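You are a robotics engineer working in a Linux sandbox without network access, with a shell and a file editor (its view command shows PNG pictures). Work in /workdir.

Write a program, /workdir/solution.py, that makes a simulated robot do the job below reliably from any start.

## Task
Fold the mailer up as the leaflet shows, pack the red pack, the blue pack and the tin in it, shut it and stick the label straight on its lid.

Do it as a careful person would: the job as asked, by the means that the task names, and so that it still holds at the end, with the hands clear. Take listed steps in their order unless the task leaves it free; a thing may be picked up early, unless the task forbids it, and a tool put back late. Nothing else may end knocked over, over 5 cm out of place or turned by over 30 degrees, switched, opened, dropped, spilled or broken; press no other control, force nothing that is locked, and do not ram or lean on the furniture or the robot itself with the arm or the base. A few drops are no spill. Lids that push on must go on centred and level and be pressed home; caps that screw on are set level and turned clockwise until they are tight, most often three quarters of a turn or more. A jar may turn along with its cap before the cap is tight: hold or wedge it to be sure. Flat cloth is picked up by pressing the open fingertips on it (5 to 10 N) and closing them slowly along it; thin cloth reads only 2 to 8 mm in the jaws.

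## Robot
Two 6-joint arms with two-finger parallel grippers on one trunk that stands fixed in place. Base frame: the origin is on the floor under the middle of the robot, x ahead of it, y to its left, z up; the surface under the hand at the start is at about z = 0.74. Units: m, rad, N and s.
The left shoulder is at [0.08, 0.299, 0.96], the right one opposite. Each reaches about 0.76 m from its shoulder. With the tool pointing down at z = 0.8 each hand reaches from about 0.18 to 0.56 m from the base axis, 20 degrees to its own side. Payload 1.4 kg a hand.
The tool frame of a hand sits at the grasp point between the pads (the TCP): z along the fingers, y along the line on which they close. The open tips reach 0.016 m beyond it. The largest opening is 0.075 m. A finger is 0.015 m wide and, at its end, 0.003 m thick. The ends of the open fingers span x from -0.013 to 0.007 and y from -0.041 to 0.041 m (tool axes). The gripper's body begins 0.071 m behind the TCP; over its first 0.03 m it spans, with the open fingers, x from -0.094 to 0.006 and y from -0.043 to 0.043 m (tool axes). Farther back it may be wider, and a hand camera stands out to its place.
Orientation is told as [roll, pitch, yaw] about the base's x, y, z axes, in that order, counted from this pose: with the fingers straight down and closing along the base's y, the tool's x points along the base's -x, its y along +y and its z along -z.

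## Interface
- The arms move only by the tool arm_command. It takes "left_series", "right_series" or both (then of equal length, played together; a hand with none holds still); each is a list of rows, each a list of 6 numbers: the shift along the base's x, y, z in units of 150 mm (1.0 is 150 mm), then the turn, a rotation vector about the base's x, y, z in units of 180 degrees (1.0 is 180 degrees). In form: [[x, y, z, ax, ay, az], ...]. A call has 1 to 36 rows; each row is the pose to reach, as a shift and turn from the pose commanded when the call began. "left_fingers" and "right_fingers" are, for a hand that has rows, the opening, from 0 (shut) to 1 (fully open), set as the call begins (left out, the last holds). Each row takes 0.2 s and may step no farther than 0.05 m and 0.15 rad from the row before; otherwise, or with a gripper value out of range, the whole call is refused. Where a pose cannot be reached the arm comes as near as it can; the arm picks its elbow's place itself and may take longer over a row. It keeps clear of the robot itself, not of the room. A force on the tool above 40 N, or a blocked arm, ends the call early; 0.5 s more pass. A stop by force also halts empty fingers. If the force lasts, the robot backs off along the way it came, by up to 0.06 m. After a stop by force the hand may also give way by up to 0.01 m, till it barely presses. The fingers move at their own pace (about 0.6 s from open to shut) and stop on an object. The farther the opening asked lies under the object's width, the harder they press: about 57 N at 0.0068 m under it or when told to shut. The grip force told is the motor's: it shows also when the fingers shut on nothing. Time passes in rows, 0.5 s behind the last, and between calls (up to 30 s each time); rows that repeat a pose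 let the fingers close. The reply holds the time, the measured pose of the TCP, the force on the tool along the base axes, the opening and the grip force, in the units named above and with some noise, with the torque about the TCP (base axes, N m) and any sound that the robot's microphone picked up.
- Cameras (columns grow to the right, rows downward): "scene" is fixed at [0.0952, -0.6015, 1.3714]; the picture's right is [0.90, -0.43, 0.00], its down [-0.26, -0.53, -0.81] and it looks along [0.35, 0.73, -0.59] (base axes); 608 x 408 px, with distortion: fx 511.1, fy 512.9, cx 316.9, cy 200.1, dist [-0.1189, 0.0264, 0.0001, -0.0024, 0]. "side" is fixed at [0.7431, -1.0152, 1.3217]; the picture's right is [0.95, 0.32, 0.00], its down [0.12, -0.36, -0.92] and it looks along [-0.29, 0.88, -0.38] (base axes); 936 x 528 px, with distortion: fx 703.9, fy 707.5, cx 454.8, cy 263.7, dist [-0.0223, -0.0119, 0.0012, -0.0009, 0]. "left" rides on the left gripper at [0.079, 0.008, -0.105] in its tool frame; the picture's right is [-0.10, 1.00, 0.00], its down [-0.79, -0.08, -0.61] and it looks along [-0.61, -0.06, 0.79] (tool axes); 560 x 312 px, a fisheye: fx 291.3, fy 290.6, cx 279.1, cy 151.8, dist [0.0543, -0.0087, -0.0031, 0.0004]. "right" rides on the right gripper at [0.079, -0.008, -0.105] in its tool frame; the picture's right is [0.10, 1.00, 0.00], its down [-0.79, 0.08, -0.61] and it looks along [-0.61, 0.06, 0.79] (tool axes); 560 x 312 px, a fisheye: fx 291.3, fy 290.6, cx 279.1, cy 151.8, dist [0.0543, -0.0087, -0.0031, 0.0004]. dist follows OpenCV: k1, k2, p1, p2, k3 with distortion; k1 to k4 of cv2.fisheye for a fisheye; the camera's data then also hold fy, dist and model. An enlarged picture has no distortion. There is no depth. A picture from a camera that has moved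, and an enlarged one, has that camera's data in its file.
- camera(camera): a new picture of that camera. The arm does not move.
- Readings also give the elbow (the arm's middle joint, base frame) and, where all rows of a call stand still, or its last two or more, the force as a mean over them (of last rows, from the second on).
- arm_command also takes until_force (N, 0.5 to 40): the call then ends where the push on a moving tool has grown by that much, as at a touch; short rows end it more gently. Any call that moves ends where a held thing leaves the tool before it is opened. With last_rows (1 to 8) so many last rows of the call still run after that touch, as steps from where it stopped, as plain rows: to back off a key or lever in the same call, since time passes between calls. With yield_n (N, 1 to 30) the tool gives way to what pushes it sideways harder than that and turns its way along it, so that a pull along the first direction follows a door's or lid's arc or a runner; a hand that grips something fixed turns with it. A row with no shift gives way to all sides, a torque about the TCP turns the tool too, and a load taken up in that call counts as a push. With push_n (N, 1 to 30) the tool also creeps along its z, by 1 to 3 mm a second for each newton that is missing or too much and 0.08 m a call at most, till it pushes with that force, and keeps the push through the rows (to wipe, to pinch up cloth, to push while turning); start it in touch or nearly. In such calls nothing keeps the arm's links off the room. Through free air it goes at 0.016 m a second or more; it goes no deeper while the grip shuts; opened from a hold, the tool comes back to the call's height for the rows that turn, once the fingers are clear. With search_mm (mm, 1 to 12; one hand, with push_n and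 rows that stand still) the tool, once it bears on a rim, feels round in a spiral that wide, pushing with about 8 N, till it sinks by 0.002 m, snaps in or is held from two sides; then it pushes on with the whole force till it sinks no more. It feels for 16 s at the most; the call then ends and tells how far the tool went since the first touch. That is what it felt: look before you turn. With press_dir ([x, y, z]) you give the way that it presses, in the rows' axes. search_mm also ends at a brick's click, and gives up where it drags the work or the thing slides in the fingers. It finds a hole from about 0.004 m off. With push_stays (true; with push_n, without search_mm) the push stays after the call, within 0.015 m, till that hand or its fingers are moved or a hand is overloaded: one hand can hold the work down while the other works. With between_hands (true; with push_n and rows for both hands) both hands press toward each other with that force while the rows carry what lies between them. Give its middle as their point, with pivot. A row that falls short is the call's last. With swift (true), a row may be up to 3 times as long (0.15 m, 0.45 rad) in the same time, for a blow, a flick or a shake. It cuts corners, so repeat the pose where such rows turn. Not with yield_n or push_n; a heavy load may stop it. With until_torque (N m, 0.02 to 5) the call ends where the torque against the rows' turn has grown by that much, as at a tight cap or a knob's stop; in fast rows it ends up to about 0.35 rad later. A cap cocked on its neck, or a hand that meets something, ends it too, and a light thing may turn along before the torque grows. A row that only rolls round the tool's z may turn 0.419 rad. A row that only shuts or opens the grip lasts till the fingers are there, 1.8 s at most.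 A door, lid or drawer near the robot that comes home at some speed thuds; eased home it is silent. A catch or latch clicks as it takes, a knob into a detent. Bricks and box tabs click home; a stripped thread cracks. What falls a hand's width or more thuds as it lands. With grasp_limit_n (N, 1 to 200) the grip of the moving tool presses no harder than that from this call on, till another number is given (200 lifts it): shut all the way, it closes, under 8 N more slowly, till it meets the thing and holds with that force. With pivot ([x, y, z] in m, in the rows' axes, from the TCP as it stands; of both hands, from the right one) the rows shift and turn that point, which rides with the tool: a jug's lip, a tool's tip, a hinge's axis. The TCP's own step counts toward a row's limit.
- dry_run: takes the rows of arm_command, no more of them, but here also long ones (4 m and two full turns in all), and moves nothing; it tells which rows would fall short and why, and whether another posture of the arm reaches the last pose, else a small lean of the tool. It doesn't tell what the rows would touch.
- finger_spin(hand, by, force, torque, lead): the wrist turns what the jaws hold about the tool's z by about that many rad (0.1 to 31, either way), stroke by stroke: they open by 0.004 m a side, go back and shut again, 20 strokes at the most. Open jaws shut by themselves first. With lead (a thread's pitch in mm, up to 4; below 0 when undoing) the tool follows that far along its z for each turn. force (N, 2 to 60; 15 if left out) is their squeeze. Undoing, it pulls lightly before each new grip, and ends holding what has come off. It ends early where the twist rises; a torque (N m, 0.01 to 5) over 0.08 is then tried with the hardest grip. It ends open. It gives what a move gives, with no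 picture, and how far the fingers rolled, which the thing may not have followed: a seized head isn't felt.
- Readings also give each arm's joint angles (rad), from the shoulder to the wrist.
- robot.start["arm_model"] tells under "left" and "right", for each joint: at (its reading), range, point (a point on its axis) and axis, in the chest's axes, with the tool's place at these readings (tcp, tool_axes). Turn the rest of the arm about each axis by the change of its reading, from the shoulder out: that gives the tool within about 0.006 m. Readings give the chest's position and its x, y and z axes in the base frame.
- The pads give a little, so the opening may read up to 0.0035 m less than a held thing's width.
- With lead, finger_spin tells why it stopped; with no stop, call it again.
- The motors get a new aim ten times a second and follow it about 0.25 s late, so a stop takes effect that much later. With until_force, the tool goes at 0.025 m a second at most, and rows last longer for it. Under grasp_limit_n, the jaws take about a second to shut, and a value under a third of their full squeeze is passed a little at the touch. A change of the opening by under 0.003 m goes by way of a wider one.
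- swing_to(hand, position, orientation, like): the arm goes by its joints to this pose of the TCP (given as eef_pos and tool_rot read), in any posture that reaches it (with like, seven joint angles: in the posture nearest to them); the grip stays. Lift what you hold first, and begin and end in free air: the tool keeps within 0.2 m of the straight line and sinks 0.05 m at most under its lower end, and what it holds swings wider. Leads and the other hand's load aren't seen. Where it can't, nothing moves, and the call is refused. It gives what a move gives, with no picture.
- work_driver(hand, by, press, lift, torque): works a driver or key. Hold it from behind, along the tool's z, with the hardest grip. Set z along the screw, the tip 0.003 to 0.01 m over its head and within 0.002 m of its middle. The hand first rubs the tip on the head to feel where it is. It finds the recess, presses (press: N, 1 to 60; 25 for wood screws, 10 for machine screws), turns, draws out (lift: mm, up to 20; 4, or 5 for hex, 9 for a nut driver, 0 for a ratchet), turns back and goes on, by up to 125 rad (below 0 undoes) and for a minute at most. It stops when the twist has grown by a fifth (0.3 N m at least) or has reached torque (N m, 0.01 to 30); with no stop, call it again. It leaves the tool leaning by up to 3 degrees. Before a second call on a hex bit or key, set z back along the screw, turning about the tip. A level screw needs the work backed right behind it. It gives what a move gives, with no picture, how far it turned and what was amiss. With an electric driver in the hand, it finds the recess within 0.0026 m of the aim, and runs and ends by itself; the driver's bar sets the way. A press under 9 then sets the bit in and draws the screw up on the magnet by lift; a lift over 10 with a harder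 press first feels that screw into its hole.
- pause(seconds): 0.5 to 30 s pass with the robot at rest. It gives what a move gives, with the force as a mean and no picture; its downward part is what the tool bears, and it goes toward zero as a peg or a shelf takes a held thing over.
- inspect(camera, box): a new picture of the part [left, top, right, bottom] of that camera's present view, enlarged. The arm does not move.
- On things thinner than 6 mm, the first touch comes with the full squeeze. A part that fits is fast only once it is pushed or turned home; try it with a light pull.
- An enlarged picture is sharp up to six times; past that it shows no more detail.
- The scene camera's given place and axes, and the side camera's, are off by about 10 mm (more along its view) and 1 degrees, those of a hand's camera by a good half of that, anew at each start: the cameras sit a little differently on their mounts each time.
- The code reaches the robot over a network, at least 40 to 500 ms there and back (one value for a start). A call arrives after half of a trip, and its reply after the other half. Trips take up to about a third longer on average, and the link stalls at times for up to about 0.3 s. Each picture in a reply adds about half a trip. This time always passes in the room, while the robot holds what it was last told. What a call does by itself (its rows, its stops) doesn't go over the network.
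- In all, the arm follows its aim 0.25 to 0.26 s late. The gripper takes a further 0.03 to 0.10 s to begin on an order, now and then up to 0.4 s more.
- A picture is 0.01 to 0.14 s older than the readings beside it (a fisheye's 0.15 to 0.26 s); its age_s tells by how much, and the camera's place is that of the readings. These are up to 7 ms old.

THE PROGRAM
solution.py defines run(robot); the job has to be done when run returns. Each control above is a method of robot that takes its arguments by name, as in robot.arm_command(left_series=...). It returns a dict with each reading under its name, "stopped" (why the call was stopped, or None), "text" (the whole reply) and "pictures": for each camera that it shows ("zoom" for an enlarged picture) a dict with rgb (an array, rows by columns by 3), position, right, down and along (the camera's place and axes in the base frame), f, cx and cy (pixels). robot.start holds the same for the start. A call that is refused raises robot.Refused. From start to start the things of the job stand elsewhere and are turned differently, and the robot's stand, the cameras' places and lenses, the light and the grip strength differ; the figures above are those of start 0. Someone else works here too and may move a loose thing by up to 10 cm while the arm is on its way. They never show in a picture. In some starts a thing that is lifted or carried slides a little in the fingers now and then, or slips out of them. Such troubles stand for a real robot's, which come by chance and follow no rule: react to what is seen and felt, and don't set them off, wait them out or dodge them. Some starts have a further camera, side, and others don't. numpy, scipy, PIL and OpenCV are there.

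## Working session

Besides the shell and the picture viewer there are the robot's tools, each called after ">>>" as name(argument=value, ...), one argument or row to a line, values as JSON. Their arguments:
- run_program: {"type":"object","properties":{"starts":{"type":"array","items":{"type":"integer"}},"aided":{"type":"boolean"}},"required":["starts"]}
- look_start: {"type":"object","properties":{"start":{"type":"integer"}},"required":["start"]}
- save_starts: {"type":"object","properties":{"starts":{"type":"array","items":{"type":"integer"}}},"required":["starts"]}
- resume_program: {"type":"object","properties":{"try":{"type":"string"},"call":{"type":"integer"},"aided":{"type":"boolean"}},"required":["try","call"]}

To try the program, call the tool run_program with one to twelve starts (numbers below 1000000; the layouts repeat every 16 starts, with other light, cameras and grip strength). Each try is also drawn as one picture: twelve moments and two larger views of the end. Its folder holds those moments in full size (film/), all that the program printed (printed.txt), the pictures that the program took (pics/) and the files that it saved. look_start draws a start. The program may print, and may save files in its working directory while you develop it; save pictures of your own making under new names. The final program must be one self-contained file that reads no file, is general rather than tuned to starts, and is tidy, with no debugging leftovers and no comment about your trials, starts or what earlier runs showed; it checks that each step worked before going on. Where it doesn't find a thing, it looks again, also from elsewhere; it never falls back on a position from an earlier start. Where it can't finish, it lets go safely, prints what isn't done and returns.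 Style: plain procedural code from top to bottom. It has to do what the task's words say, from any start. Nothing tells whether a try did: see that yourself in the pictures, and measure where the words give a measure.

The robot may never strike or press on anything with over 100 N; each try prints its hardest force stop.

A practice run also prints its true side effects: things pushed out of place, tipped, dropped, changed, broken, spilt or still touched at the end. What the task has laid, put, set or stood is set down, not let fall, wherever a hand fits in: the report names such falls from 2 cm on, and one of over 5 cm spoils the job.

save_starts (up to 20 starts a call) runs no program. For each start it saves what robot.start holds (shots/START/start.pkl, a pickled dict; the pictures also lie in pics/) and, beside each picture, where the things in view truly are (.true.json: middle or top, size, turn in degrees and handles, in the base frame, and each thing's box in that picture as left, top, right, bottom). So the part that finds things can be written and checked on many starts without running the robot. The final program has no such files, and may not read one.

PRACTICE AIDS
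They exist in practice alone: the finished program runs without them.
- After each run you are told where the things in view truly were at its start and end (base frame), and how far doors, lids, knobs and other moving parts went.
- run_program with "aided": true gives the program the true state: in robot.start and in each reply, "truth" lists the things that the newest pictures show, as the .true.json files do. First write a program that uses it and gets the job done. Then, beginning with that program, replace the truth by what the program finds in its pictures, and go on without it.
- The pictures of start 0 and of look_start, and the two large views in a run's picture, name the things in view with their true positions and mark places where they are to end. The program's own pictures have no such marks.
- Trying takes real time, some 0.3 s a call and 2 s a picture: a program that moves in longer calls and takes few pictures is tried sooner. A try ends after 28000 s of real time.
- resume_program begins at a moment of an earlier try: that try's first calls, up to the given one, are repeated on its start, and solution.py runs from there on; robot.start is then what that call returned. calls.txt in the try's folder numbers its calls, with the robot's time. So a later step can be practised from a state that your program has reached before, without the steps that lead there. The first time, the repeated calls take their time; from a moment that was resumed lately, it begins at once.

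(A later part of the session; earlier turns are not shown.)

View /workdir/tmp/a.jpg

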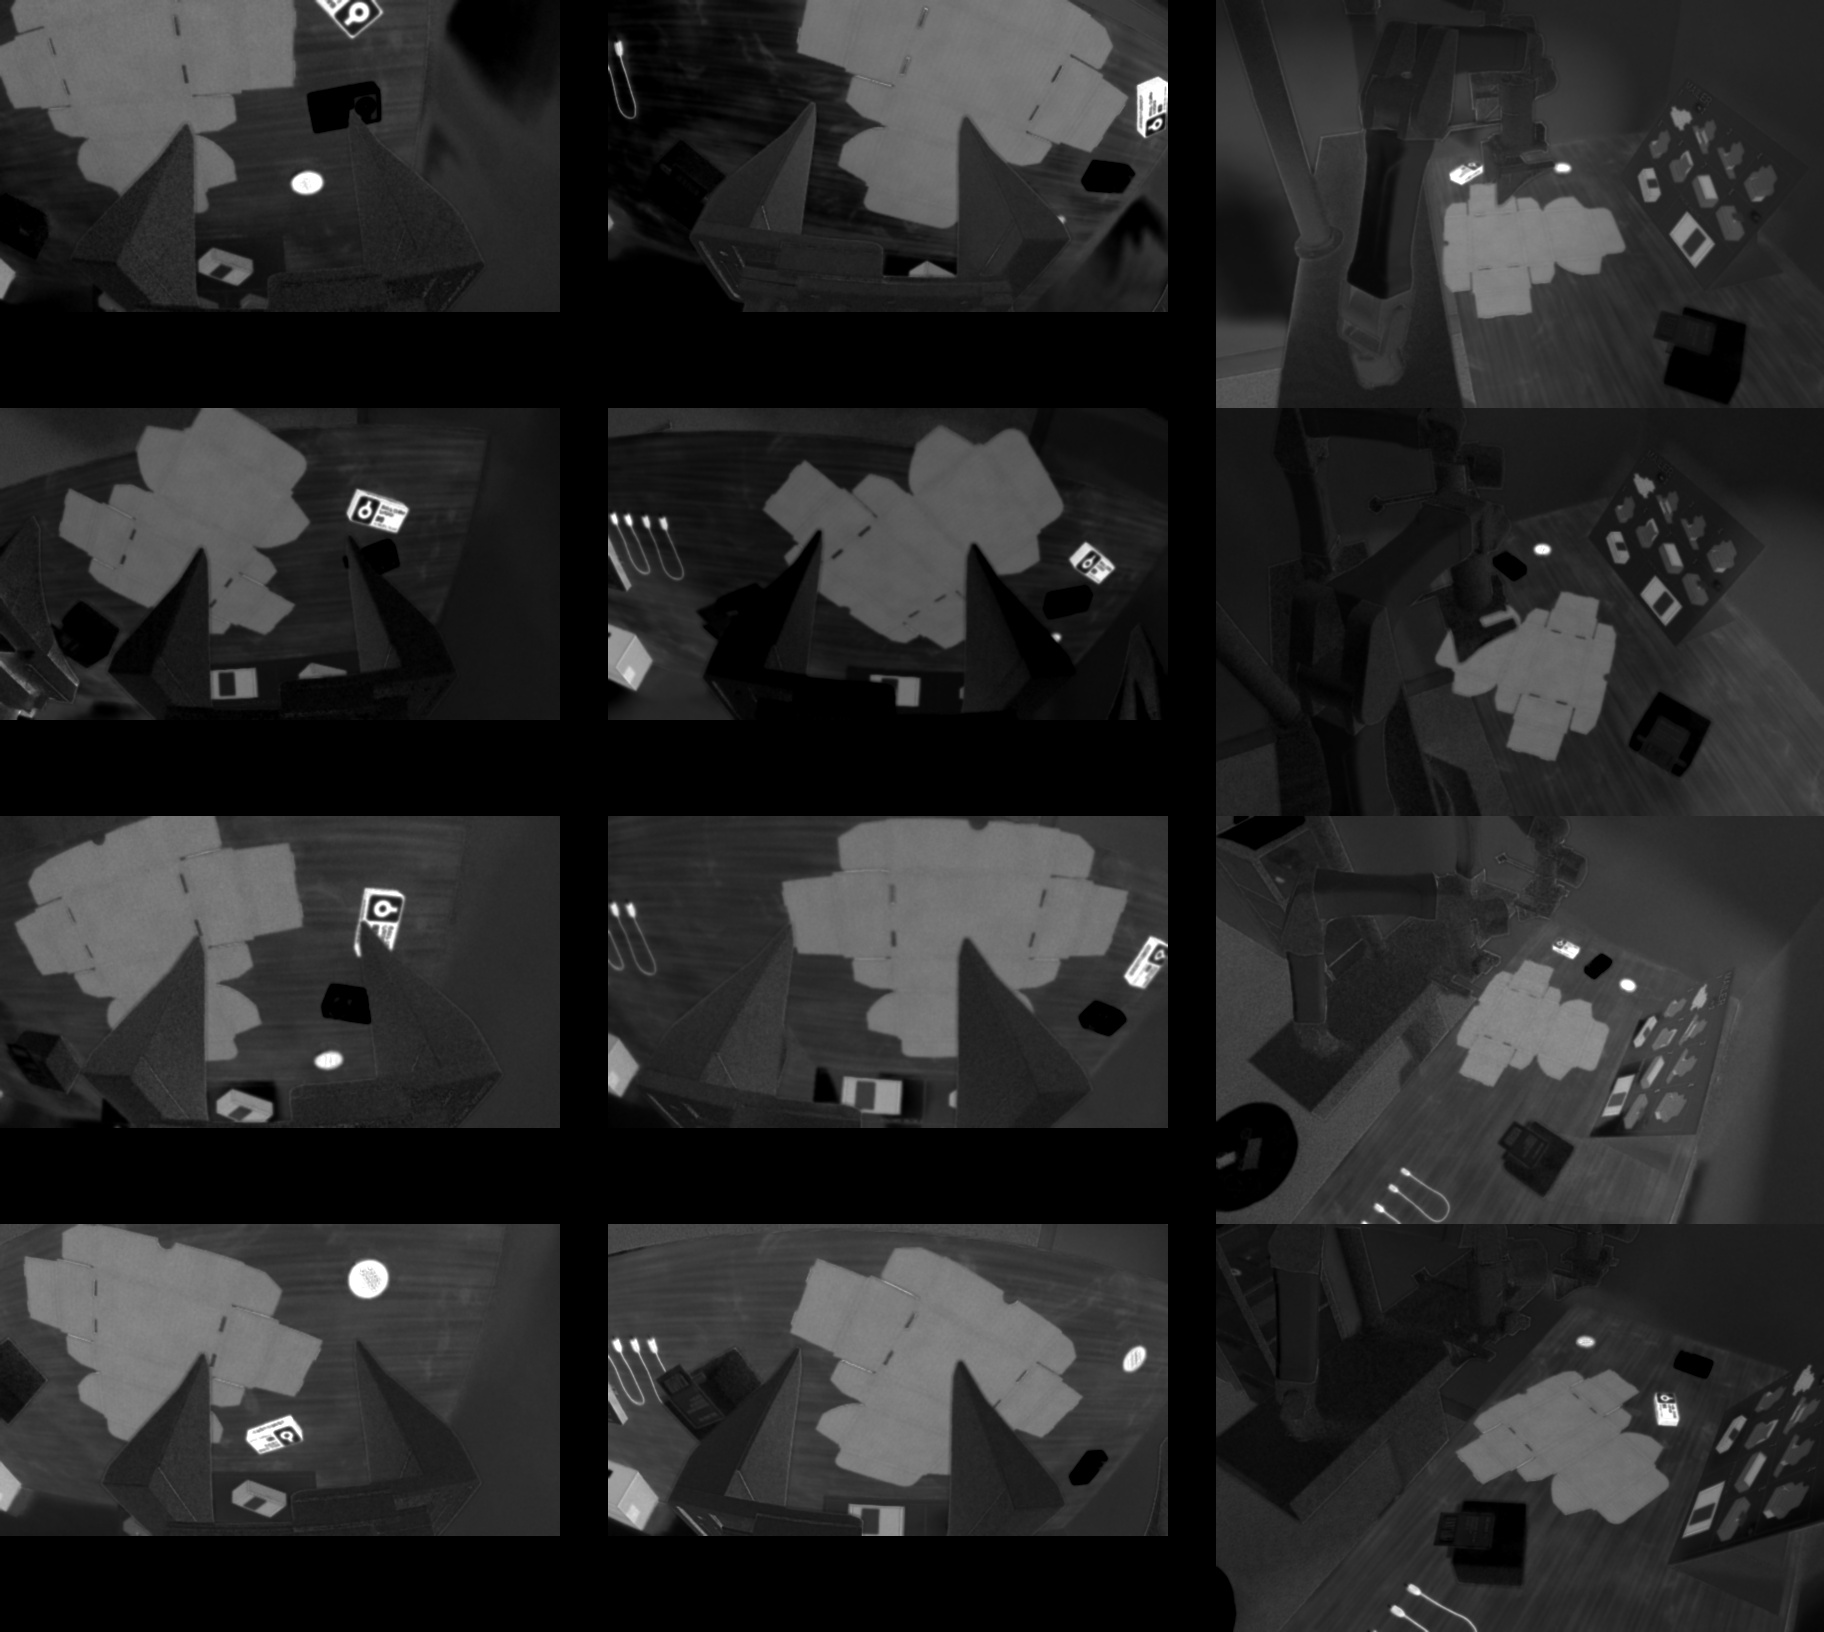

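```bash
cd /workdir; ls; wc -l src/*.py dev/*.py; cat src/a_core.py
```

```text
all16
bak
dev
last
last_pics
log
pics
runs
shots
solution.py
src
start0
tmp
  353 src/a_core.py
  130 src/b_card.py
  128 src/c_calib.py
   66 src/d_shapes.py
  180 src/e_tools.py
   46 src/e_wares.py
   87 src/e_xplan.py
  163 src/f_fold.py
  133 src/g_sides.py
   27 src/h_pack.py
   86 src/i_shut.py
   48 src/j_label.py
  111 dev/base.py
   83 dev/card.py
  146 dev/load.py
   36 dev/opt.py
 1823 total
"""Fold a roll-end mailer, pack it, shut it and label it."""
from itertools import product

import cv2
import numpy as np
from scipy.optimize import least_squares
from scipy.spatial.transform import Rotation

HANDS = ('left', 'right')
SIZES = {'tin': (0.05, 0.05, 0.021), 'red pack': (0.082, 0.043, 0.023), 'blue pack': (0.082, 0.043, 0.023)}
WARES = tuple(SIZES)
TABLE = 0.74
HALF = 0.0015                                # half the card's thickness
DOWN = np.diag([-1.0, 1.0, -1.0])            # the tool's axes with the fingers straight down
UP = np.array([0.0, 0.0, 1.0])
JOINTS = [0, 1, 3, 4, 5, 6]                  # the readings that belong to real joints
TIP = np.array([0.0005, 0.0, 0.016])         # the middle of the fingers' ends, in the tool frame
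DEAD_BAND = np.radians([0.28, 0.7, 0.55, 0.45, 0.4, 0.35])
STIFFNESS = np.array([52, 75, 70, 21, 11, 10])   # of the joints, in N m per rad
S = {}                                       # all that is known of the robot and the scene


class Trouble(Exception):
    """A step that did not work."""


# ---------------------------------------------------------------- geometry

def turn(axis, degrees):
    return Rotation.from_rotvec(np.radians(degrees) * np.asarray(axis, float)).as_matrix()


def rx(degrees):
    return turn([1, 0, 0], degrees)


def ry(degrees):
    return turn([0, 1, 0], degrees)


def rz(degrees):
    return turn([0, 0, 1], degrees)


def pose(R, p):
    T = np.eye(4)
    T[:3, :3], T[:3, 3] = R, p
    return T


def shift(p):
    return pose(np.eye(3), p)


def inv(T):
    return pose(T[:3, :3].T, -T[:3, :3].T @ T[:3, 3])


def app(T, points):
    return np.asarray(points, float) @ T[:3, :3].T + T[:3, 3]


def unit(v):
    return np.asarray(v, float) / (np.linalg.norm(v, axis=-1, keepdims=True) + 1e-12)


def nudge(x, about):
    """A small shift x[:3] and turn x[3:] about a point."""
    R = Rotation.from_rotvec(x[3:]).as_matrix()
    return pose(R, about - R @ about + x[:3])


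def between(A, B):
    """The shift and the rotation vector that lead from pose(s) A to pose(s) B."""
    R = B[..., :3, :3] @ np.swapaxes(A[..., :3, :3], -1, -2)
    turns = Rotation.from_matrix(R.reshape(-1, 3, 3)).as_rotvec().reshape(R.shape[:-1])
    return np.concatenate([B[..., :3, 3] - A[..., :3, 3], turns], -1)


def blend(A, B, t):
    return nudge(t * between(A, B), A[:3, 3]) @ A


def heading(T):
    return np.degrees(np.arctan2(T[1, 0], T[0, 0]))


def wrap(degrees, period=360):
    return (degrees + period / 2) % period - period / 2


# ---------------------------------------------------------------- arms

def make_arm(start, hand):
    """The arm's model; its errors are zero until it is calibrated."""
    m, chest = start['arm_model'][hand], np.array(start['chest position'])
    axis = unit(np.array(m['axis'])[JOINTS])
    arm = dict(at=np.array(m['at'])[JOINTS], range=np.array(m['range'])[JOINTS], axis=axis,
               point=np.array(m['point'])[JOINTS] + chest, skew=np.array([np.cross(np.eye(3), a) for a in axis]),
               tcp=pose(Rotation.from_matrix(np.array(m['tool_axes']).T).as_matrix(), m['tcp'] + chest),
               base=np.eye(4), offset=np.zeros(6), sag=np.zeros(6), tip=shift(TIP), lead=np.zeros(6),
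               push=np.zeros(3), opening=0.075, load=np.zeros((0, 4)))
    arm['sent'] = read_pose(start, hand)
    arm['mount'] = inv(arm['sent'] @ arm['tip']) @ camera_pose(start['pictures'][hand])
    arm['aim'] = arm['at'].copy()
    return arm


def read_pose(reply, hand):
    return pose(Rotation.from_euler('xyz', reply[hand + '_tool_rot']).as_matrix() @ DOWN, reply[hand + '_eef_pos'])


def chain(arm, q):
    """For joint angles (..., 6): the TCP pose, and each joint's axis and a point on it."""
    q = np.asarray(q)
    T = np.broadcast_to(np.eye(4), q.shape[:-1] + (4, 4))
    axes, points = [], []
    for i in range(6):
        a, K, p = (q[..., i] - arm['at'][i])[..., None, None], arm['skew'][i], arm['point'][i]
        axes.append(T[..., :3, :3] @ arm['axis'][i])
        points.append(T[..., :3, :3] @ p + T[..., :3, 3])
        step = np.zeros(T.shape)
        step[..., :3, :3] = np.eye(3) + np.sin(a) * K + (1 - np.cos(a)) * (K @ K)
        step[..., :3, 3], step[..., 3, 3] = p - step[..., :3, :3] @ p, 1
        T = T @ step
    return T @ arm['tcp'], np.stack(axes, -2), np.stack(points, -2)


def gravity_load(arm, q):
    """Roughly the torque that the arm's own weight puts on each joint."""
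    T, axes, p = chain(arm, q)
    wrist, grip = (T @ [-0.044, 0, -0.165, 1])[..., :3], (T @ [-0.04, 0, -0.095, 1])[..., :3]
    middles = np.stack([p[..., 0, :], (p[..., 1, :] + p[..., 2, :]) / 2, (p[..., 2, :] + p[..., 3, :]) / 2,
                        p[..., 4, :], wrist, grip], -2)
    beyond = np.triu(np.ones((6, 6))) * [0, 1.4, 1.0, 0.45, 0.4, 0.7]
    lever = beyond @ middles - beyond.sum(1)[:, None] * p
    return (np.cross(lever, [0, 0, -9.81]) * axes).sum(-1)


def tip_pose(arm, q):
    """Where the fingertips truly are at these joint readings."""
    return arm['base'] @ chain(arm, q + arm['offset'] + arm['sag'] * gravity_load(arm, q))[0] @ arm['tip']


def solve_chain(arm, goal, q, rounds=40):
    """Joint angles for TCP pose(s), and how far they fall short."""
    q = np.broadcast_to(q, goal.shape[:-2] + (6,)).copy()
    weight = np.array([1, 1, 1, 0.2, 0.2, 0.2])
    low, high = arm['range'][:, 0] - 0.3, arm['range'][:, 1] + 0.3
    low[2] = 0.35
    for _ in range(rounds):
        T, axes, points = chain(arm, q)
        miss = between(T, goal) * weight
        if np.abs(miss).max() < 2e-5:
            break
        Jt = np.concatenate([np.cross(axes, T[..., None, :3, 3] - points), axes], -1) * weight
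        step = np.linalg.solve(Jt @ np.swapaxes(Jt, -1, -2) + 1e-4 * np.eye(6), Jt @ miss[..., None])[..., 0]
        q = np.clip(q + step * np.minimum(1, 0.4 / (np.abs(step).max(-1, keepdims=True) + 1e-9)), low, high)
    return q, np.linalg.norm(miss, axis=-1)


def solve(hand, goal, q=None):
    """Joint readings that put the fingertips at the pose(s), and the room left to the joints' ends (rad)."""
    arm = S[hand]
    q, miss = solve_chain(arm, inv(arm['base']) @ np.asarray(goal) @ inv(arm['tip']),
                          np.array([0.5, 0.5, 1.7, 0.6, 1.57, 0.0]) if q is None else q)
    q = q - arm['offset'] - arm['sag'] * gravity_load(arm, q)
    room = np.minimum(np.minimum(q - arm['range'][:, 0], arm['range'][:, 1] - q).min(-1), q[..., 2] - 0.45)
    return q, np.where(miss < 1e-3, room, -0.5 - 10 * miss)


def joints(hand):
    """The present joint readings, sharpened by the finer reading of the tool's pose."""
    reply = S['reply']
    return solve_chain(S[hand], read_pose(reply, hand), np.array(reply[hand + '_joint angles'])[JOINTS], 3)[0]


def where(hand):
    arm, q = S[hand], joints(hand)
    felt = np.array(S['reply'][hand + '_ft_force']) * arm['push'].any()
    return tip_pose(arm, q + 0.4 * arm['sag'] * joint_load(arm, q, felt))


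def aimed(hand):
    return tip_pose(S[hand], S[hand]['aim'])


def send(commands, **options):
    play({h: list(chain(S[h], np.array(q))[0]) for h, q in commands.items()}, **options)


def play(poses, **options):
    """Play rows of TCP poses. A stop by force or a row out of reach is Trouble; what slips is left to the caller."""
    series = {h: [S[h]['sent'], *poses[h]] for h in poses}
    rows = {h: [] for h in series}
    for i in range(len(next(iter(poses.values())))):
        steps = np.array([between(T[i], T[i + 1]) for T in series.values()])
        parts = 1 + int(max(np.linalg.norm(steps[:, :3], axis=1).max() / 0.049,
                            np.linalg.norm(steps[:, 3:], axis=1).max() / 0.148))
        for h, T in series.items():
            rows[h] += [blend(T[i], T[i + 1], (k + 1) / parts) for k in range(parts)]
    for first in range(0, len(next(iter(rows.values()))), 36):
        call = dict(options)
        for h in rows:
            part = np.array(rows[h][first:first + 36])
            call[h + '_series'] = (between(S[h]['sent'], part) / ([0.15] * 3 + [np.pi] * 3)).tolist()
            call[h + '_fingers'] = float(np.clip(S[h]['opening'] / 0.075, 0, 1))
            S[h]['sent'] = part[-1]
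        reply = S['reply'] = S['robot'].arm_command(**call)
        S['sounds'].append(reply.get('heard') or '')
        short = ' '.join(key for key in reply if 'out of reach' in key)
        if not reply['stopped'] and not short:
            continue
        meant = {h: S[h]['sent'] for h in HANDS}
        for h in HANDS:
            if reply['stopped'] or h in short:
                S[h]['sent'] = read_pose(reply, h)
        if 'left the tool' in str(reply['stopped']):
            gaps = [np.linalg.norm(between(S[h]['sent'], np.array(rows[h][first:first + 36]))[:, :3], axis=1) for h in rows]
            first, count = first + np.max(gaps, 0).argmin(), len(next(iter(rows.values())))
            return play({h: rows.get(h, [meant[h]] * count)[first:] for h in HANDS}, **options)
        for h in HANDS:
            if S[h]['sent'] is not meant[h]:
                S[h].update(aim=joints(h), lead=np.zeros(6), push=np.zeros(3))
        raise Trouble(reply['stopped'] or short)


def joint_load(arm, q, force):
    """The joint torques of a force at the fingertips."""
    T, axes, points = chain(arm, q)
    return np.cross(axes, app(T, TIP) - points) @ force


def follow(tracks, pushes=None, wait=0, **options):
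    """Run along joint tracks. Each command leads by the joint's dead band and by what it gives under the push."""
    commands = {}
    for h, track in tracks.items():
        arm, commands[h] = S[h], []
        for i in list(range(len(track))) + [-1] * wait:
            arm['lead'] = np.clip(arm['lead'] + 4 * (track[i] - arm['aim']), -DEAD_BAND, DEAD_BAND)
            arm['aim'], arm['push'] = track[i], pushes[h][i] if pushes else arm['push']
            q = arm['aim'] + arm['lead'] + joint_load(arm, arm['aim'], arm['push']) / STIFFNESS
            commands[h].append(np.clip(q, arm['range'][:, 0] + 0.003, arm['range'][:, 1] - 0.003))
    send(commands, **options)


def with_force(step):
    return step if isinstance(step, tuple) else (step, np.zeros(3))


def move(paths, speed=0.1, spin=0.6, **options):
    """Take the fingertips of one or both hands straight through lists of poses, or of (pose, force to push with)."""
    last = {h: (aimed(h), S[h]['push']) for h in paths}
    rows, pushes = {h: [] for h in paths}, {h: [] for h in paths}
    for i in range(max(map(len, paths.values()))):
        goal = {h: with_force(path[min(i, len(path) - 1)]) for h, path in paths.items()}
        steps = np.array([np.r_[between(last[h][0], goal[h][0]), goal[h][1] - last[h][1]] for h in paths])
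        count = 1 + int(5 * (np.linalg.norm(steps.reshape(-1, 3, 3), axis=2) / [speed, spin, 20]).max())
        for h in paths:
            rows[h] += [blend(last[h][0], goal[h][0], (k + 1) / count) for k in range(count)]
            pushes[h] += list(np.linspace(last[h][1], goal[h][1], count + 1)[1:])
        last = goal
    tracks = {}
    for h in paths:
        tracks[h], room = solve(h, rows[h], S[h]['aim'])
        if room.min() < -0.1:
            raise Trouble(f'the {h} hand cannot reach {rows[h][room.argmin()][:3, 3].round(3)}')
    follow(tracks, pushes, **options)


def settle(hands, within=0.0012, rounds=3):
    """In free air, correct the commands until the fingertips are where they are aimed."""
    for _ in range(rounds):
        commands = {}
        for h in hands:
            arm = S[h]
            if np.linalg.norm(between(where(h), aimed(h))[:3]) > within:
                miss = arm['aim'] - joints(h)
                pull = np.clip((arm['lead'] + miss) * np.sign(miss), 0.7 * DEAD_BAND, 3 * DEAD_BAND) * np.sign(miss)
                arm['lead'] = np.where(np.abs(miss) > 0.0015, pull, arm['lead'])
                commands[h] = [np.clip(arm['aim'] + arm['lead'], arm['range'][:, 0] + 0.003, arm['range'][:, 1] - 0.003)]
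        if not commands:
            break
        send(commands)


def fingers(openings, **options):
    for h, opening in openings.items():
        S[h]['opening'] = opening
    follow({h: [S[h]['aim']] for h in openings}, wait=2, **options)


# ---------------------------------------------------------------- cameras

def camera_pose(picture):
    R = Rotation.from_matrix(np.array([picture['right'], picture['down'], picture['along']], float).T)
    return pose(R.as_matrix(), picture['position'])


def look(camera):
    """A new picture, with the camera's calibrated pose under 'pose'."""
    picture = S['robot'].camera(camera=camera)['pictures'][camera]
    picture['camera'] = camera
    picture['joints'] = {h: joints(h) for h in HANDS}
    picture['widths'] = {h: S['reply'][h + '_width'] for h in HANDS}
    if camera in HANDS:
        picture['pose'] = where(camera) @ S[camera]['mount']
    else:
        picture['pose'] = S['fixed'].setdefault(camera, camera_pose(picture))
    return picture


def project(picture, points, C=None):
    X = app(inv(picture['pose'] if C is None else C), points)
    if picture.get('model') == 'fisheye':
        r = np.hypot(X[..., 0], X[..., 1]) + 1e-12
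        t = np.arctan2(r, X[..., 2])
        scale = t * np.polyval(list(picture['dist'])[::-1] + [1], np.minimum(t * t, 2.5)) / r
        x, y = X[..., 0] * scale, X[..., 1] * scale
    else:
        k1, k2, p1, p2, k3 = picture.get('dist', np.zeros(5))
        x, y = X[..., 0] / np.maximum(X[..., 2], 1e-3), X[..., 1] / np.maximum(X[..., 2], 1e-3)
        r2 = np.minimum(x * x + y * y, 1.0)
        scale = 1 + r2 * (k1 + r2 * (k2 + r2 * k3))
        x, y = x * scale + 2 * p1 * x * y + p2 * (r2 + 2 * x * x), y * scale + p1 * (r2 + 2 * y * y) + 2 * p2 * x * y
    return np.stack([picture['f'] * x + picture['cx'], picture.get('fy', picture['f']) * y + picture['cy']], -1)


def in_view(picture, pixels, margin=3):
    return ((pixels > margin) & (pixels < np.array(picture['rgb'].shape[1::-1]) - 1 - margin)).all(-1)


def sample(image, pixels):
    pixels = pixels.astype(np.float32)
    return cv2.remap(image, pixels[..., 0], pixels[..., 1], cv2.INTER_LINEAR, borderMode=cv2.BORDER_REPLICATE)


def smooth(picture):
    if 'smooth' not in picture:
        picture['smooth'] = cv2.GaussianBlur(picture['rgb'].astype(np.float32), (0, 0), 0.7)
    return picture['smooth']


def level_grid(low, high, cell, z):
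    """Points of a level plane, with x along the rows and y along the columns."""
    x, y = np.meshgrid(np.arange(low[0], high[0], cell), np.arange(low[1], high[1], cell), indexing='ij')
    return np.stack([x, y, np.full(x.shape, z)], -1)


def plan_view(picture, grid):
    """The picture's colours at a grid of points, and which of them it sees."""
    pixels = project(picture, grid)
    return sample(smooth(picture), pixels), in_view(picture, pixels)
```

```bash
cd /workdir; cat src/b_card.py src/c_calib.py
```

```text
# ---------------------------------------------------------------- the mailer's shape
# Its frame: origin in the middle of the floor, u toward the lid, v to the left, w up.

def make_panels():
    """name: (parent, point on the crease, the crease's axis, outline), in mm on the flat blank."""
    def mirrored(half):
        return half + [(u, -v) for u, v in half[::-1]]
    ear = [(59.5, 92.5), (111.5, 92.5), (110, 119), (96.3, 143.8), (63.5, 143.8), (59.5, 139.8)]
    inner = [(53.3, 160.5), (50.7, 215.2), (40, 215.2), (37.5, 218), (21.5, 218), (19, 215.2)]
    panels = {
        'floor': (None, (0, 0), (1, 0), mirrored([(56.5, 95.8), (-56.5, 95.8)])),
        'front': ('floor', (-56.5, 0), (0, 1),
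                  mirrored([(-56.5, 92.5), (-113.8, 92.5), (-113.8, 10.3), (-106.5, 7.3), (-103.7, 2)])),
        'back': ('floor', (56.5, 0), (0, -1), mirrored([(114.3, 92.5), (56.5, 92.5)])),
        'lid': ('back', (114.3, 0), (0, -1), mirrored([(223.8, 84.3), (114.3, 84.3)])),
        'tuck': ('lid', (223.8, 0), (0, -1), mirrored([(275, 58), (272, 69), (264, 77), (253, 79.5), (223.8, 79.5)]))}
    for side, s in (('L', 1), ('R', -1)):
        for name, parent, v, shape in (
                ('front ear', 'front', 92.5, [(-u, v) for u, v in ear[::-1]]),
                ('back ear', 'back', 92.5, ear),
                ('outer', 'floor', 95.8, [(56, 95.8), (57.8, 99), (57.8, 153.8), (-57.8, 153.8), (-57.8, 99), (-56, 95.8)]),
                ('top', 'outer ' + side, 153.8, [(53.4, 153.8), (53.4, 160.5), (-53.4, 160.5), (-53.4, 153.8)]),
                ('inner', 'top ' + side, 160.5, inner + [(-u, v) for u, v in inner[::-1]]),
                ('wing', 'lid', 84.3, [(216.5, 84.3), (199, 132.5), (162.5, 132.5), (143, 120), (131, 110.5),
                                       (123, 101.5), (119, 93), (117, 84.3)])):
            panels[name + ' ' + side] = (parent, (0, s * v), (s, 0), [(a, s * b) for a, b in shape][::s])
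    return panels


PANELS = make_panels()


def make_rim(step=4):
    """Points along all panels' outlines: place, outward normal, panel, and whether it is the blank's outer edge."""
    shapes = [np.float32(panel[3]) for panel in PANELS.values()]
    rim = []
    for index, shape in enumerate(shapes):
        for a, b in zip(shape, np.roll(shape, -1, 0)):
            count, normal = int(np.linalg.norm(b - a) / step), unit([b[1] - a[1], a[0] - b[0]])
            for k in range(count):
                p = a + (k + 0.5) / count * (b - a)
                free = all(cv2.pointPolygonTest(other, (p + 3.5 * normal).tolist(), False) < 0 for other in shapes)
                rim.append((np.append(p, 0) / 1000, np.append(normal, 0), index, free))
    return [np.array(column) for column in zip(*rim)]


RIM, RIM_NORMAL, RIM_PANEL, RIM_FREE = make_rim()


def lying(x, y, degrees):
    """The pose(s) of the mailer on the table."""
    T, cos, sin = np.tile(shift([0, 0, TABLE + HALF]), np.shape(x) + (1, 1)), np.cos(np.radians(degrees)), np.sin(np.radians(degrees))
    T[..., 0, 0], T[..., 0, 1], T[..., 0, 3], T[..., 1, 0], T[..., 1, 1], T[..., 1, 3] = cos, -sin, x, sin, cos, y
    return T


def spot_of(T):
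    return np.array([T[0, 3], T[1, 3], heading(T)])


def panel_frames(box, angles):
    """For each panel, the motion that takes it from the flat blank to its place."""
    frames = {'floor': box}
    for name, (parent, point, axis, _) in list(PANELS.items())[1:]:
        fold = np.radians(angles.get(name, 0)) * np.array([0, 0, 0, *axis, 0])
        frames[name] = frames[parent] @ nudge(fold, np.array([*point, 0]) / 1000)
    return frames


# ---------------------------------------------------------------- finding the blank

def brownness(rgb):
    return np.log((rgb[..., 0] + 8) / (rgb[..., 2] + 8))


def match_blank(picture):
    """The blank's rough pose, from the brown patch that it makes on the table, and the share of it that is seen."""
    cell = 0.005
    grid = level_grid((0.0, -0.6), (1.0, 0.6), cell, TABLE)
    rgb, seen = plan_view(picture, grid)
    hue = (rgb[..., 1] - rgb[..., 2]) / np.maximum(rgb[..., 0] - rgb[..., 2], 1)
    brown = brownness(rgb)
    plain = np.percentile(brown[seen & (rgb[..., 1] > 90)], 40)
    card = np.clip((brown - plain - 0.15) / 0.15, 0, 1) * seen * (hue > 0.25) * (hue < 0.85)
    best = (-np.inf, None)
    for angle in range(0, 360, 3):
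        stencil = np.zeros((121, 121), np.float32)
        for panel in PANELS.values():
            corners = np.array(panel[3]) @ rz(angle)[:2, :2].T / 1000 / cell + 60
            cv2.fillPoly(stencil, [np.int32(corners[:, ::-1] * 16)], 1.0, shift=4)
        weights = (2 * stencil - cv2.dilate(stencil, np.ones((9, 9)))) / stencil.sum()
        score = cv2.filter2D(card.astype(np.float32), -1, weights, borderType=cv2.BORDER_CONSTANT)
        if score.max() > best[0]:
            best = (score.max(), lying(*grid[np.unravel_index(score.argmax(), score.shape)][:2], angle))
    return best[1], best[0]


def blank_edges(picture, C, box, reach):
    """Points of the flat blank's outline, the pixels where the picture shows them, and the edge's normals there."""
    points, outward = app(box, RIM[RIM_FREE]), RIM_NORMAL[RIM_FREE] @ box[:3, :3].T
    points[:, 2] -= HALF * np.sign(((C[:3, 3] - points) * outward).sum(1))
    pixels = project(picture, points, C)
    along = project(picture, points + 1e-3 * np.cross([0, 0, 1], outward), C) - pixels
    normals = unit(along[:, ::-1] * [-1, 1])
    steps = np.arange(-reach - 6, reach + 6.1, 0.5)
    profile = sample(smooth(picture), pixels[:, None] + steps[:, None] * normals[:, None])
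    brown, rise = brownness(profile), np.gradient(profile[..., 2], axis=1)[:, 12:-12]
    score = rise * np.clip((brown[:, :-24] - brown[:, 20:-4] - 0.08) / 0.1, 0, 1)
    i, k = np.arange(len(score)), np.clip(score.argmax(1), 1, score.shape[1] - 2)
    before, peak, after = rise[i, k - 1], rise[i, k], rise[i, k + 1]
    found = steps[12 + k] + np.clip(0.25 * (before - after) / (before - 2 * peak + after - 1e-6), -0.5, 0.5)
    hits = pixels + found[:, None] * normals
    good = (score[i, k] > 2.0) & in_view(picture, hits)
    return points[good], hits[good], normals[good]


def sight_blank(picture, box, reaches):
    """The camera pose from which a blank at 'box' looks as in this picture, the fit's weights, and its support."""
    start, x = picture['pose'], np.zeros(6)
    for reach in reaches:
        points, hits, normals = blank_edges(picture, nudge(x, start[:3, 3]) @ start, box, reach)

        def misses(x):
            off = project(picture, points, nudge(x, start[:3, 3]) @ start) - hits
            return np.r_[(off * normals).sum(1), x * reach / ([0.1] * 3 + [0.4] * 3)]
        fit = least_squares(misses, x, loss='cauchy', f_scale=reach / 5, x_scale=[0.001] * 3 + [0.005] * 3, max_nfev=12)
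        x = fit.x
    weights = np.linalg.cholesky(np.linalg.inv(np.linalg.inv(fit.jac.T @ fit.jac + np.eye(6))
                                               + np.diag([0.0005] * 3 + [0.0015] * 3) ** 2)).T
    return nudge(x, start[:3, 3]) @ start, weights, int((np.abs(fit.fun[:-6]) < 0.6).sum())
# ---------------------------------------------------------------- calibration

def side_of(hand):
    return 1 if hand == 'left' else -1


def other(hand):
    return 'right' if hand == 'left' else 'left'


def swing(goals, rate=0.9):
    """Go to joint readings along straight lines in joint space."""
    count = 2 + int(5 * max(np.abs(q - S[h]['aim']).max() for h, q in goals.items()) / rate)
    follow({h: np.linspace(S[h]['aim'], q, count)[1:] for h, q in goals.items()})


def parked(hand):
    return solve(hand, pose(rz(-20 * side_of(hand)) @ DOWN, [0.3, 0.38 * side_of(hand), 0.96]))[0]


def find_blank():
    """The blank's rough pose from a fixed camera, or failing that from a hand's."""
    for camera in [c for c in ('scene', 'side') if c in S['robot'].start['pictures']] + list(HANDS):
        box, share = match_blank(look(camera))
        if share > 0.5:
            return box
    raise Trouble('the flat mailer was not found')


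def survey_postures(hand, box, count):
    """Widely different postures, well above all things, from which the hand's camera sees much of the blank."""
    s, rng = side_of(hand), np.random.default_rng(0)
    goals = np.array([pose(rz(-s * rng.uniform(-50, 130)) @ ry(rng.uniform(-40, 25)) @ rx(rng.uniform(-45, 45)) @ DOWN,
                           [rng.uniform(0.27, 0.52), s * rng.uniform(-0.08, 0.26), TABLE + rng.uniform(0.11, 0.15)])
                      for _ in range(500)])
    q, room = solve(hand, goals)
    picture, rim = S['robot'].start['pictures'][hand], app(box, RIM[RIM_FREE])
    pixels = np.array([project(picture, rim, goal @ S[hand]['mount']) for goal in goals])
    seen = (in_view(picture, pixels, 15) & (pixels[..., 1] < 230)).mean(1) * (room > 0.12) * (q[:, 2] < 2.2)
    q = q[np.argsort(-seen)[:90]]
    chosen = [S[hand]['aim']]
    for _ in range(count):
        gaps = np.linalg.norm((q[:, None] - chosen) * [2, 1, 1, 1, 1.5, 0.7], axis=2).min(1)
        chosen.append(q[gaps.argmax()])
    return sorted(chosen[1:], key=lambda posture: posture[5])


def fingertip_pixels(hand, pictures):
    """Where the open fingers' near corners stand in the hand's pictures."""
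    gray = np.percentile([smooth(p).mean(2) for p in pictures], 60, axis=0).astype(np.float32)
    corners = np.array([[0.005, s * (pictures[0]['widths'][hand] / 2 + 0.0012), 0] for s in (-1, 1)])
    pixels = []
    for x0, y0 in np.int32(project(pictures[0], corners, S[hand]['mount'])) - 30:
        window = cv2.resize(gray[y0:y0 + 65, x0:x0 + 60], None, fx=4, fy=4, interpolation=cv2.INTER_CUBIC)
        level = 0.6 * np.percentile(window[-30:], 10) + 0.4 * np.median(window[:60])
        labels = cv2.connectedComponents(np.uint8(window < level))[1]
        rows, columns = np.nonzero(labels == np.bincount(labels[-1], minlength=2)[1:].argmax() + 1)
        pixels.append([x0 + columns[rows < rows.min() + 12].mean() / 4 - 0.375, y0 + rows.min() / 4 - 0.5])
    return corners, np.array(pixels)


def set_errors(hand, x):
    """Put 25 error values into the arm's model: base, joint offsets, sag, camera mount and fingertips."""
    arm = S[hand]
    arm['base'] = nudge(x[:6], arm['point'][0])
    arm['offset'], arm['sag'] = x[6:12], np.r_[0, x[12:16], 0]
    arm['tip'] = shift(TIP + x[22:25])
    arm['mount'] = nudge(x[16:22], arm['told mount'][:3, 3]) @ arm['told mount']


def fit_arms():
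    """Fit both arms' errors, and the places where the blank lay, to all sightings of it."""
    spread = np.r_[[0.004] * 3, [0.012] * 3, np.radians([0.7, 0.7, 1, 2, 2, 2.5]), np.radians([0.05, 0.08, 0.3, 0.5]),
                   [0.005] * 3, [0.007] * 3, [0.001] * 3]
    usual = np.r_[np.zeros(12), np.radians([0.03, 0.12, 0.5, 0.9]), np.zeros(9)]
    boxes = S['blank places']

    def misses(x):
        places = np.array([lying(*(p * [0.02, 0.02, 3] + [b[0, 3], b[1, 3], heading(b)]))
                           for p, b in zip(x[50:].reshape(-1, 3), boxes)])
        out = [x[:50], 0.2 * x[50:]]
        for hand, errors in zip(HANDS, x[:50].reshape(2, 25)):
            set_errors(hand, usual + errors * spread)
            arm = S[hand]
            q, place, seen_from, weights = map(np.array, zip(*arm['sightings']))
            off = between(places[place] @ seen_from, tip_pose(arm, q) @ arm['mount'])
            out.append((weights @ off[..., None]).ravel())
            corners, pixels = arm['fingertips']
            out.append((project(S['robot'].start['pictures'][hand], corners, arm['mount']) - pixels).ravel() / 0.3)
        return np.concatenate(out), places
    fit = least_squares(lambda x: misses(x)[0], np.zeros(50 + 3 * len(boxes)), max_nfev=4)
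    fit = least_squares(lambda x: misses(x)[0], fit.x, loss='soft_l1', f_scale=2.0, max_nfev=4)
    S['blank places'] = list(misses(fit.x)[1])
    S['box'] = S['blank places'][-1]
    S['fit'] = fit.x, fit.fun, spread, usual  #DEV


def add_sighting(hand, reaches):
    picture = look(hand)
    C, weights, support = sight_blank(picture, S['blank places'][-1], reaches)
    print(hand, 'support', support)  #DEV
    if support > 70:
        S[hand]['sightings'].append((picture['joints'][hand], len(S['blank places']) - 1,
                                     inv(S['blank places'][-1]) @ C, weights))
    return picture


def calibrate():
    """Use the flat blank as a target to learn where each hand and its camera truly are."""
    swing({h: parked(h) for h in HANDS})
    S['blank places'] = [find_blank()]
    for hand in HANDS:
        arm, pictures = S[hand], []
        arm['sightings'], arm['told mount'] = [], arm['mount']
        for q in survey_postures(hand, S['blank places'][-1], 8):
            swing({hand: q})
            S['reply'] = S['robot'].pause(seconds=0.5)
            pictures.append(add_sighting(hand, (36, 18, 8, 4, 2)))
        arm['fingertips'] = fingertip_pixels(hand, pictures)
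        swing({hand: parked(hand)})
    fit_arms()


def begin(robot):
    S.clear()
    S.update(robot=robot, reply=robot.start, fixed={}, angles={}, things={}, sounds=[])
    for hand in HANDS:
        S[hand] = make_arm(robot.start, hand)
```

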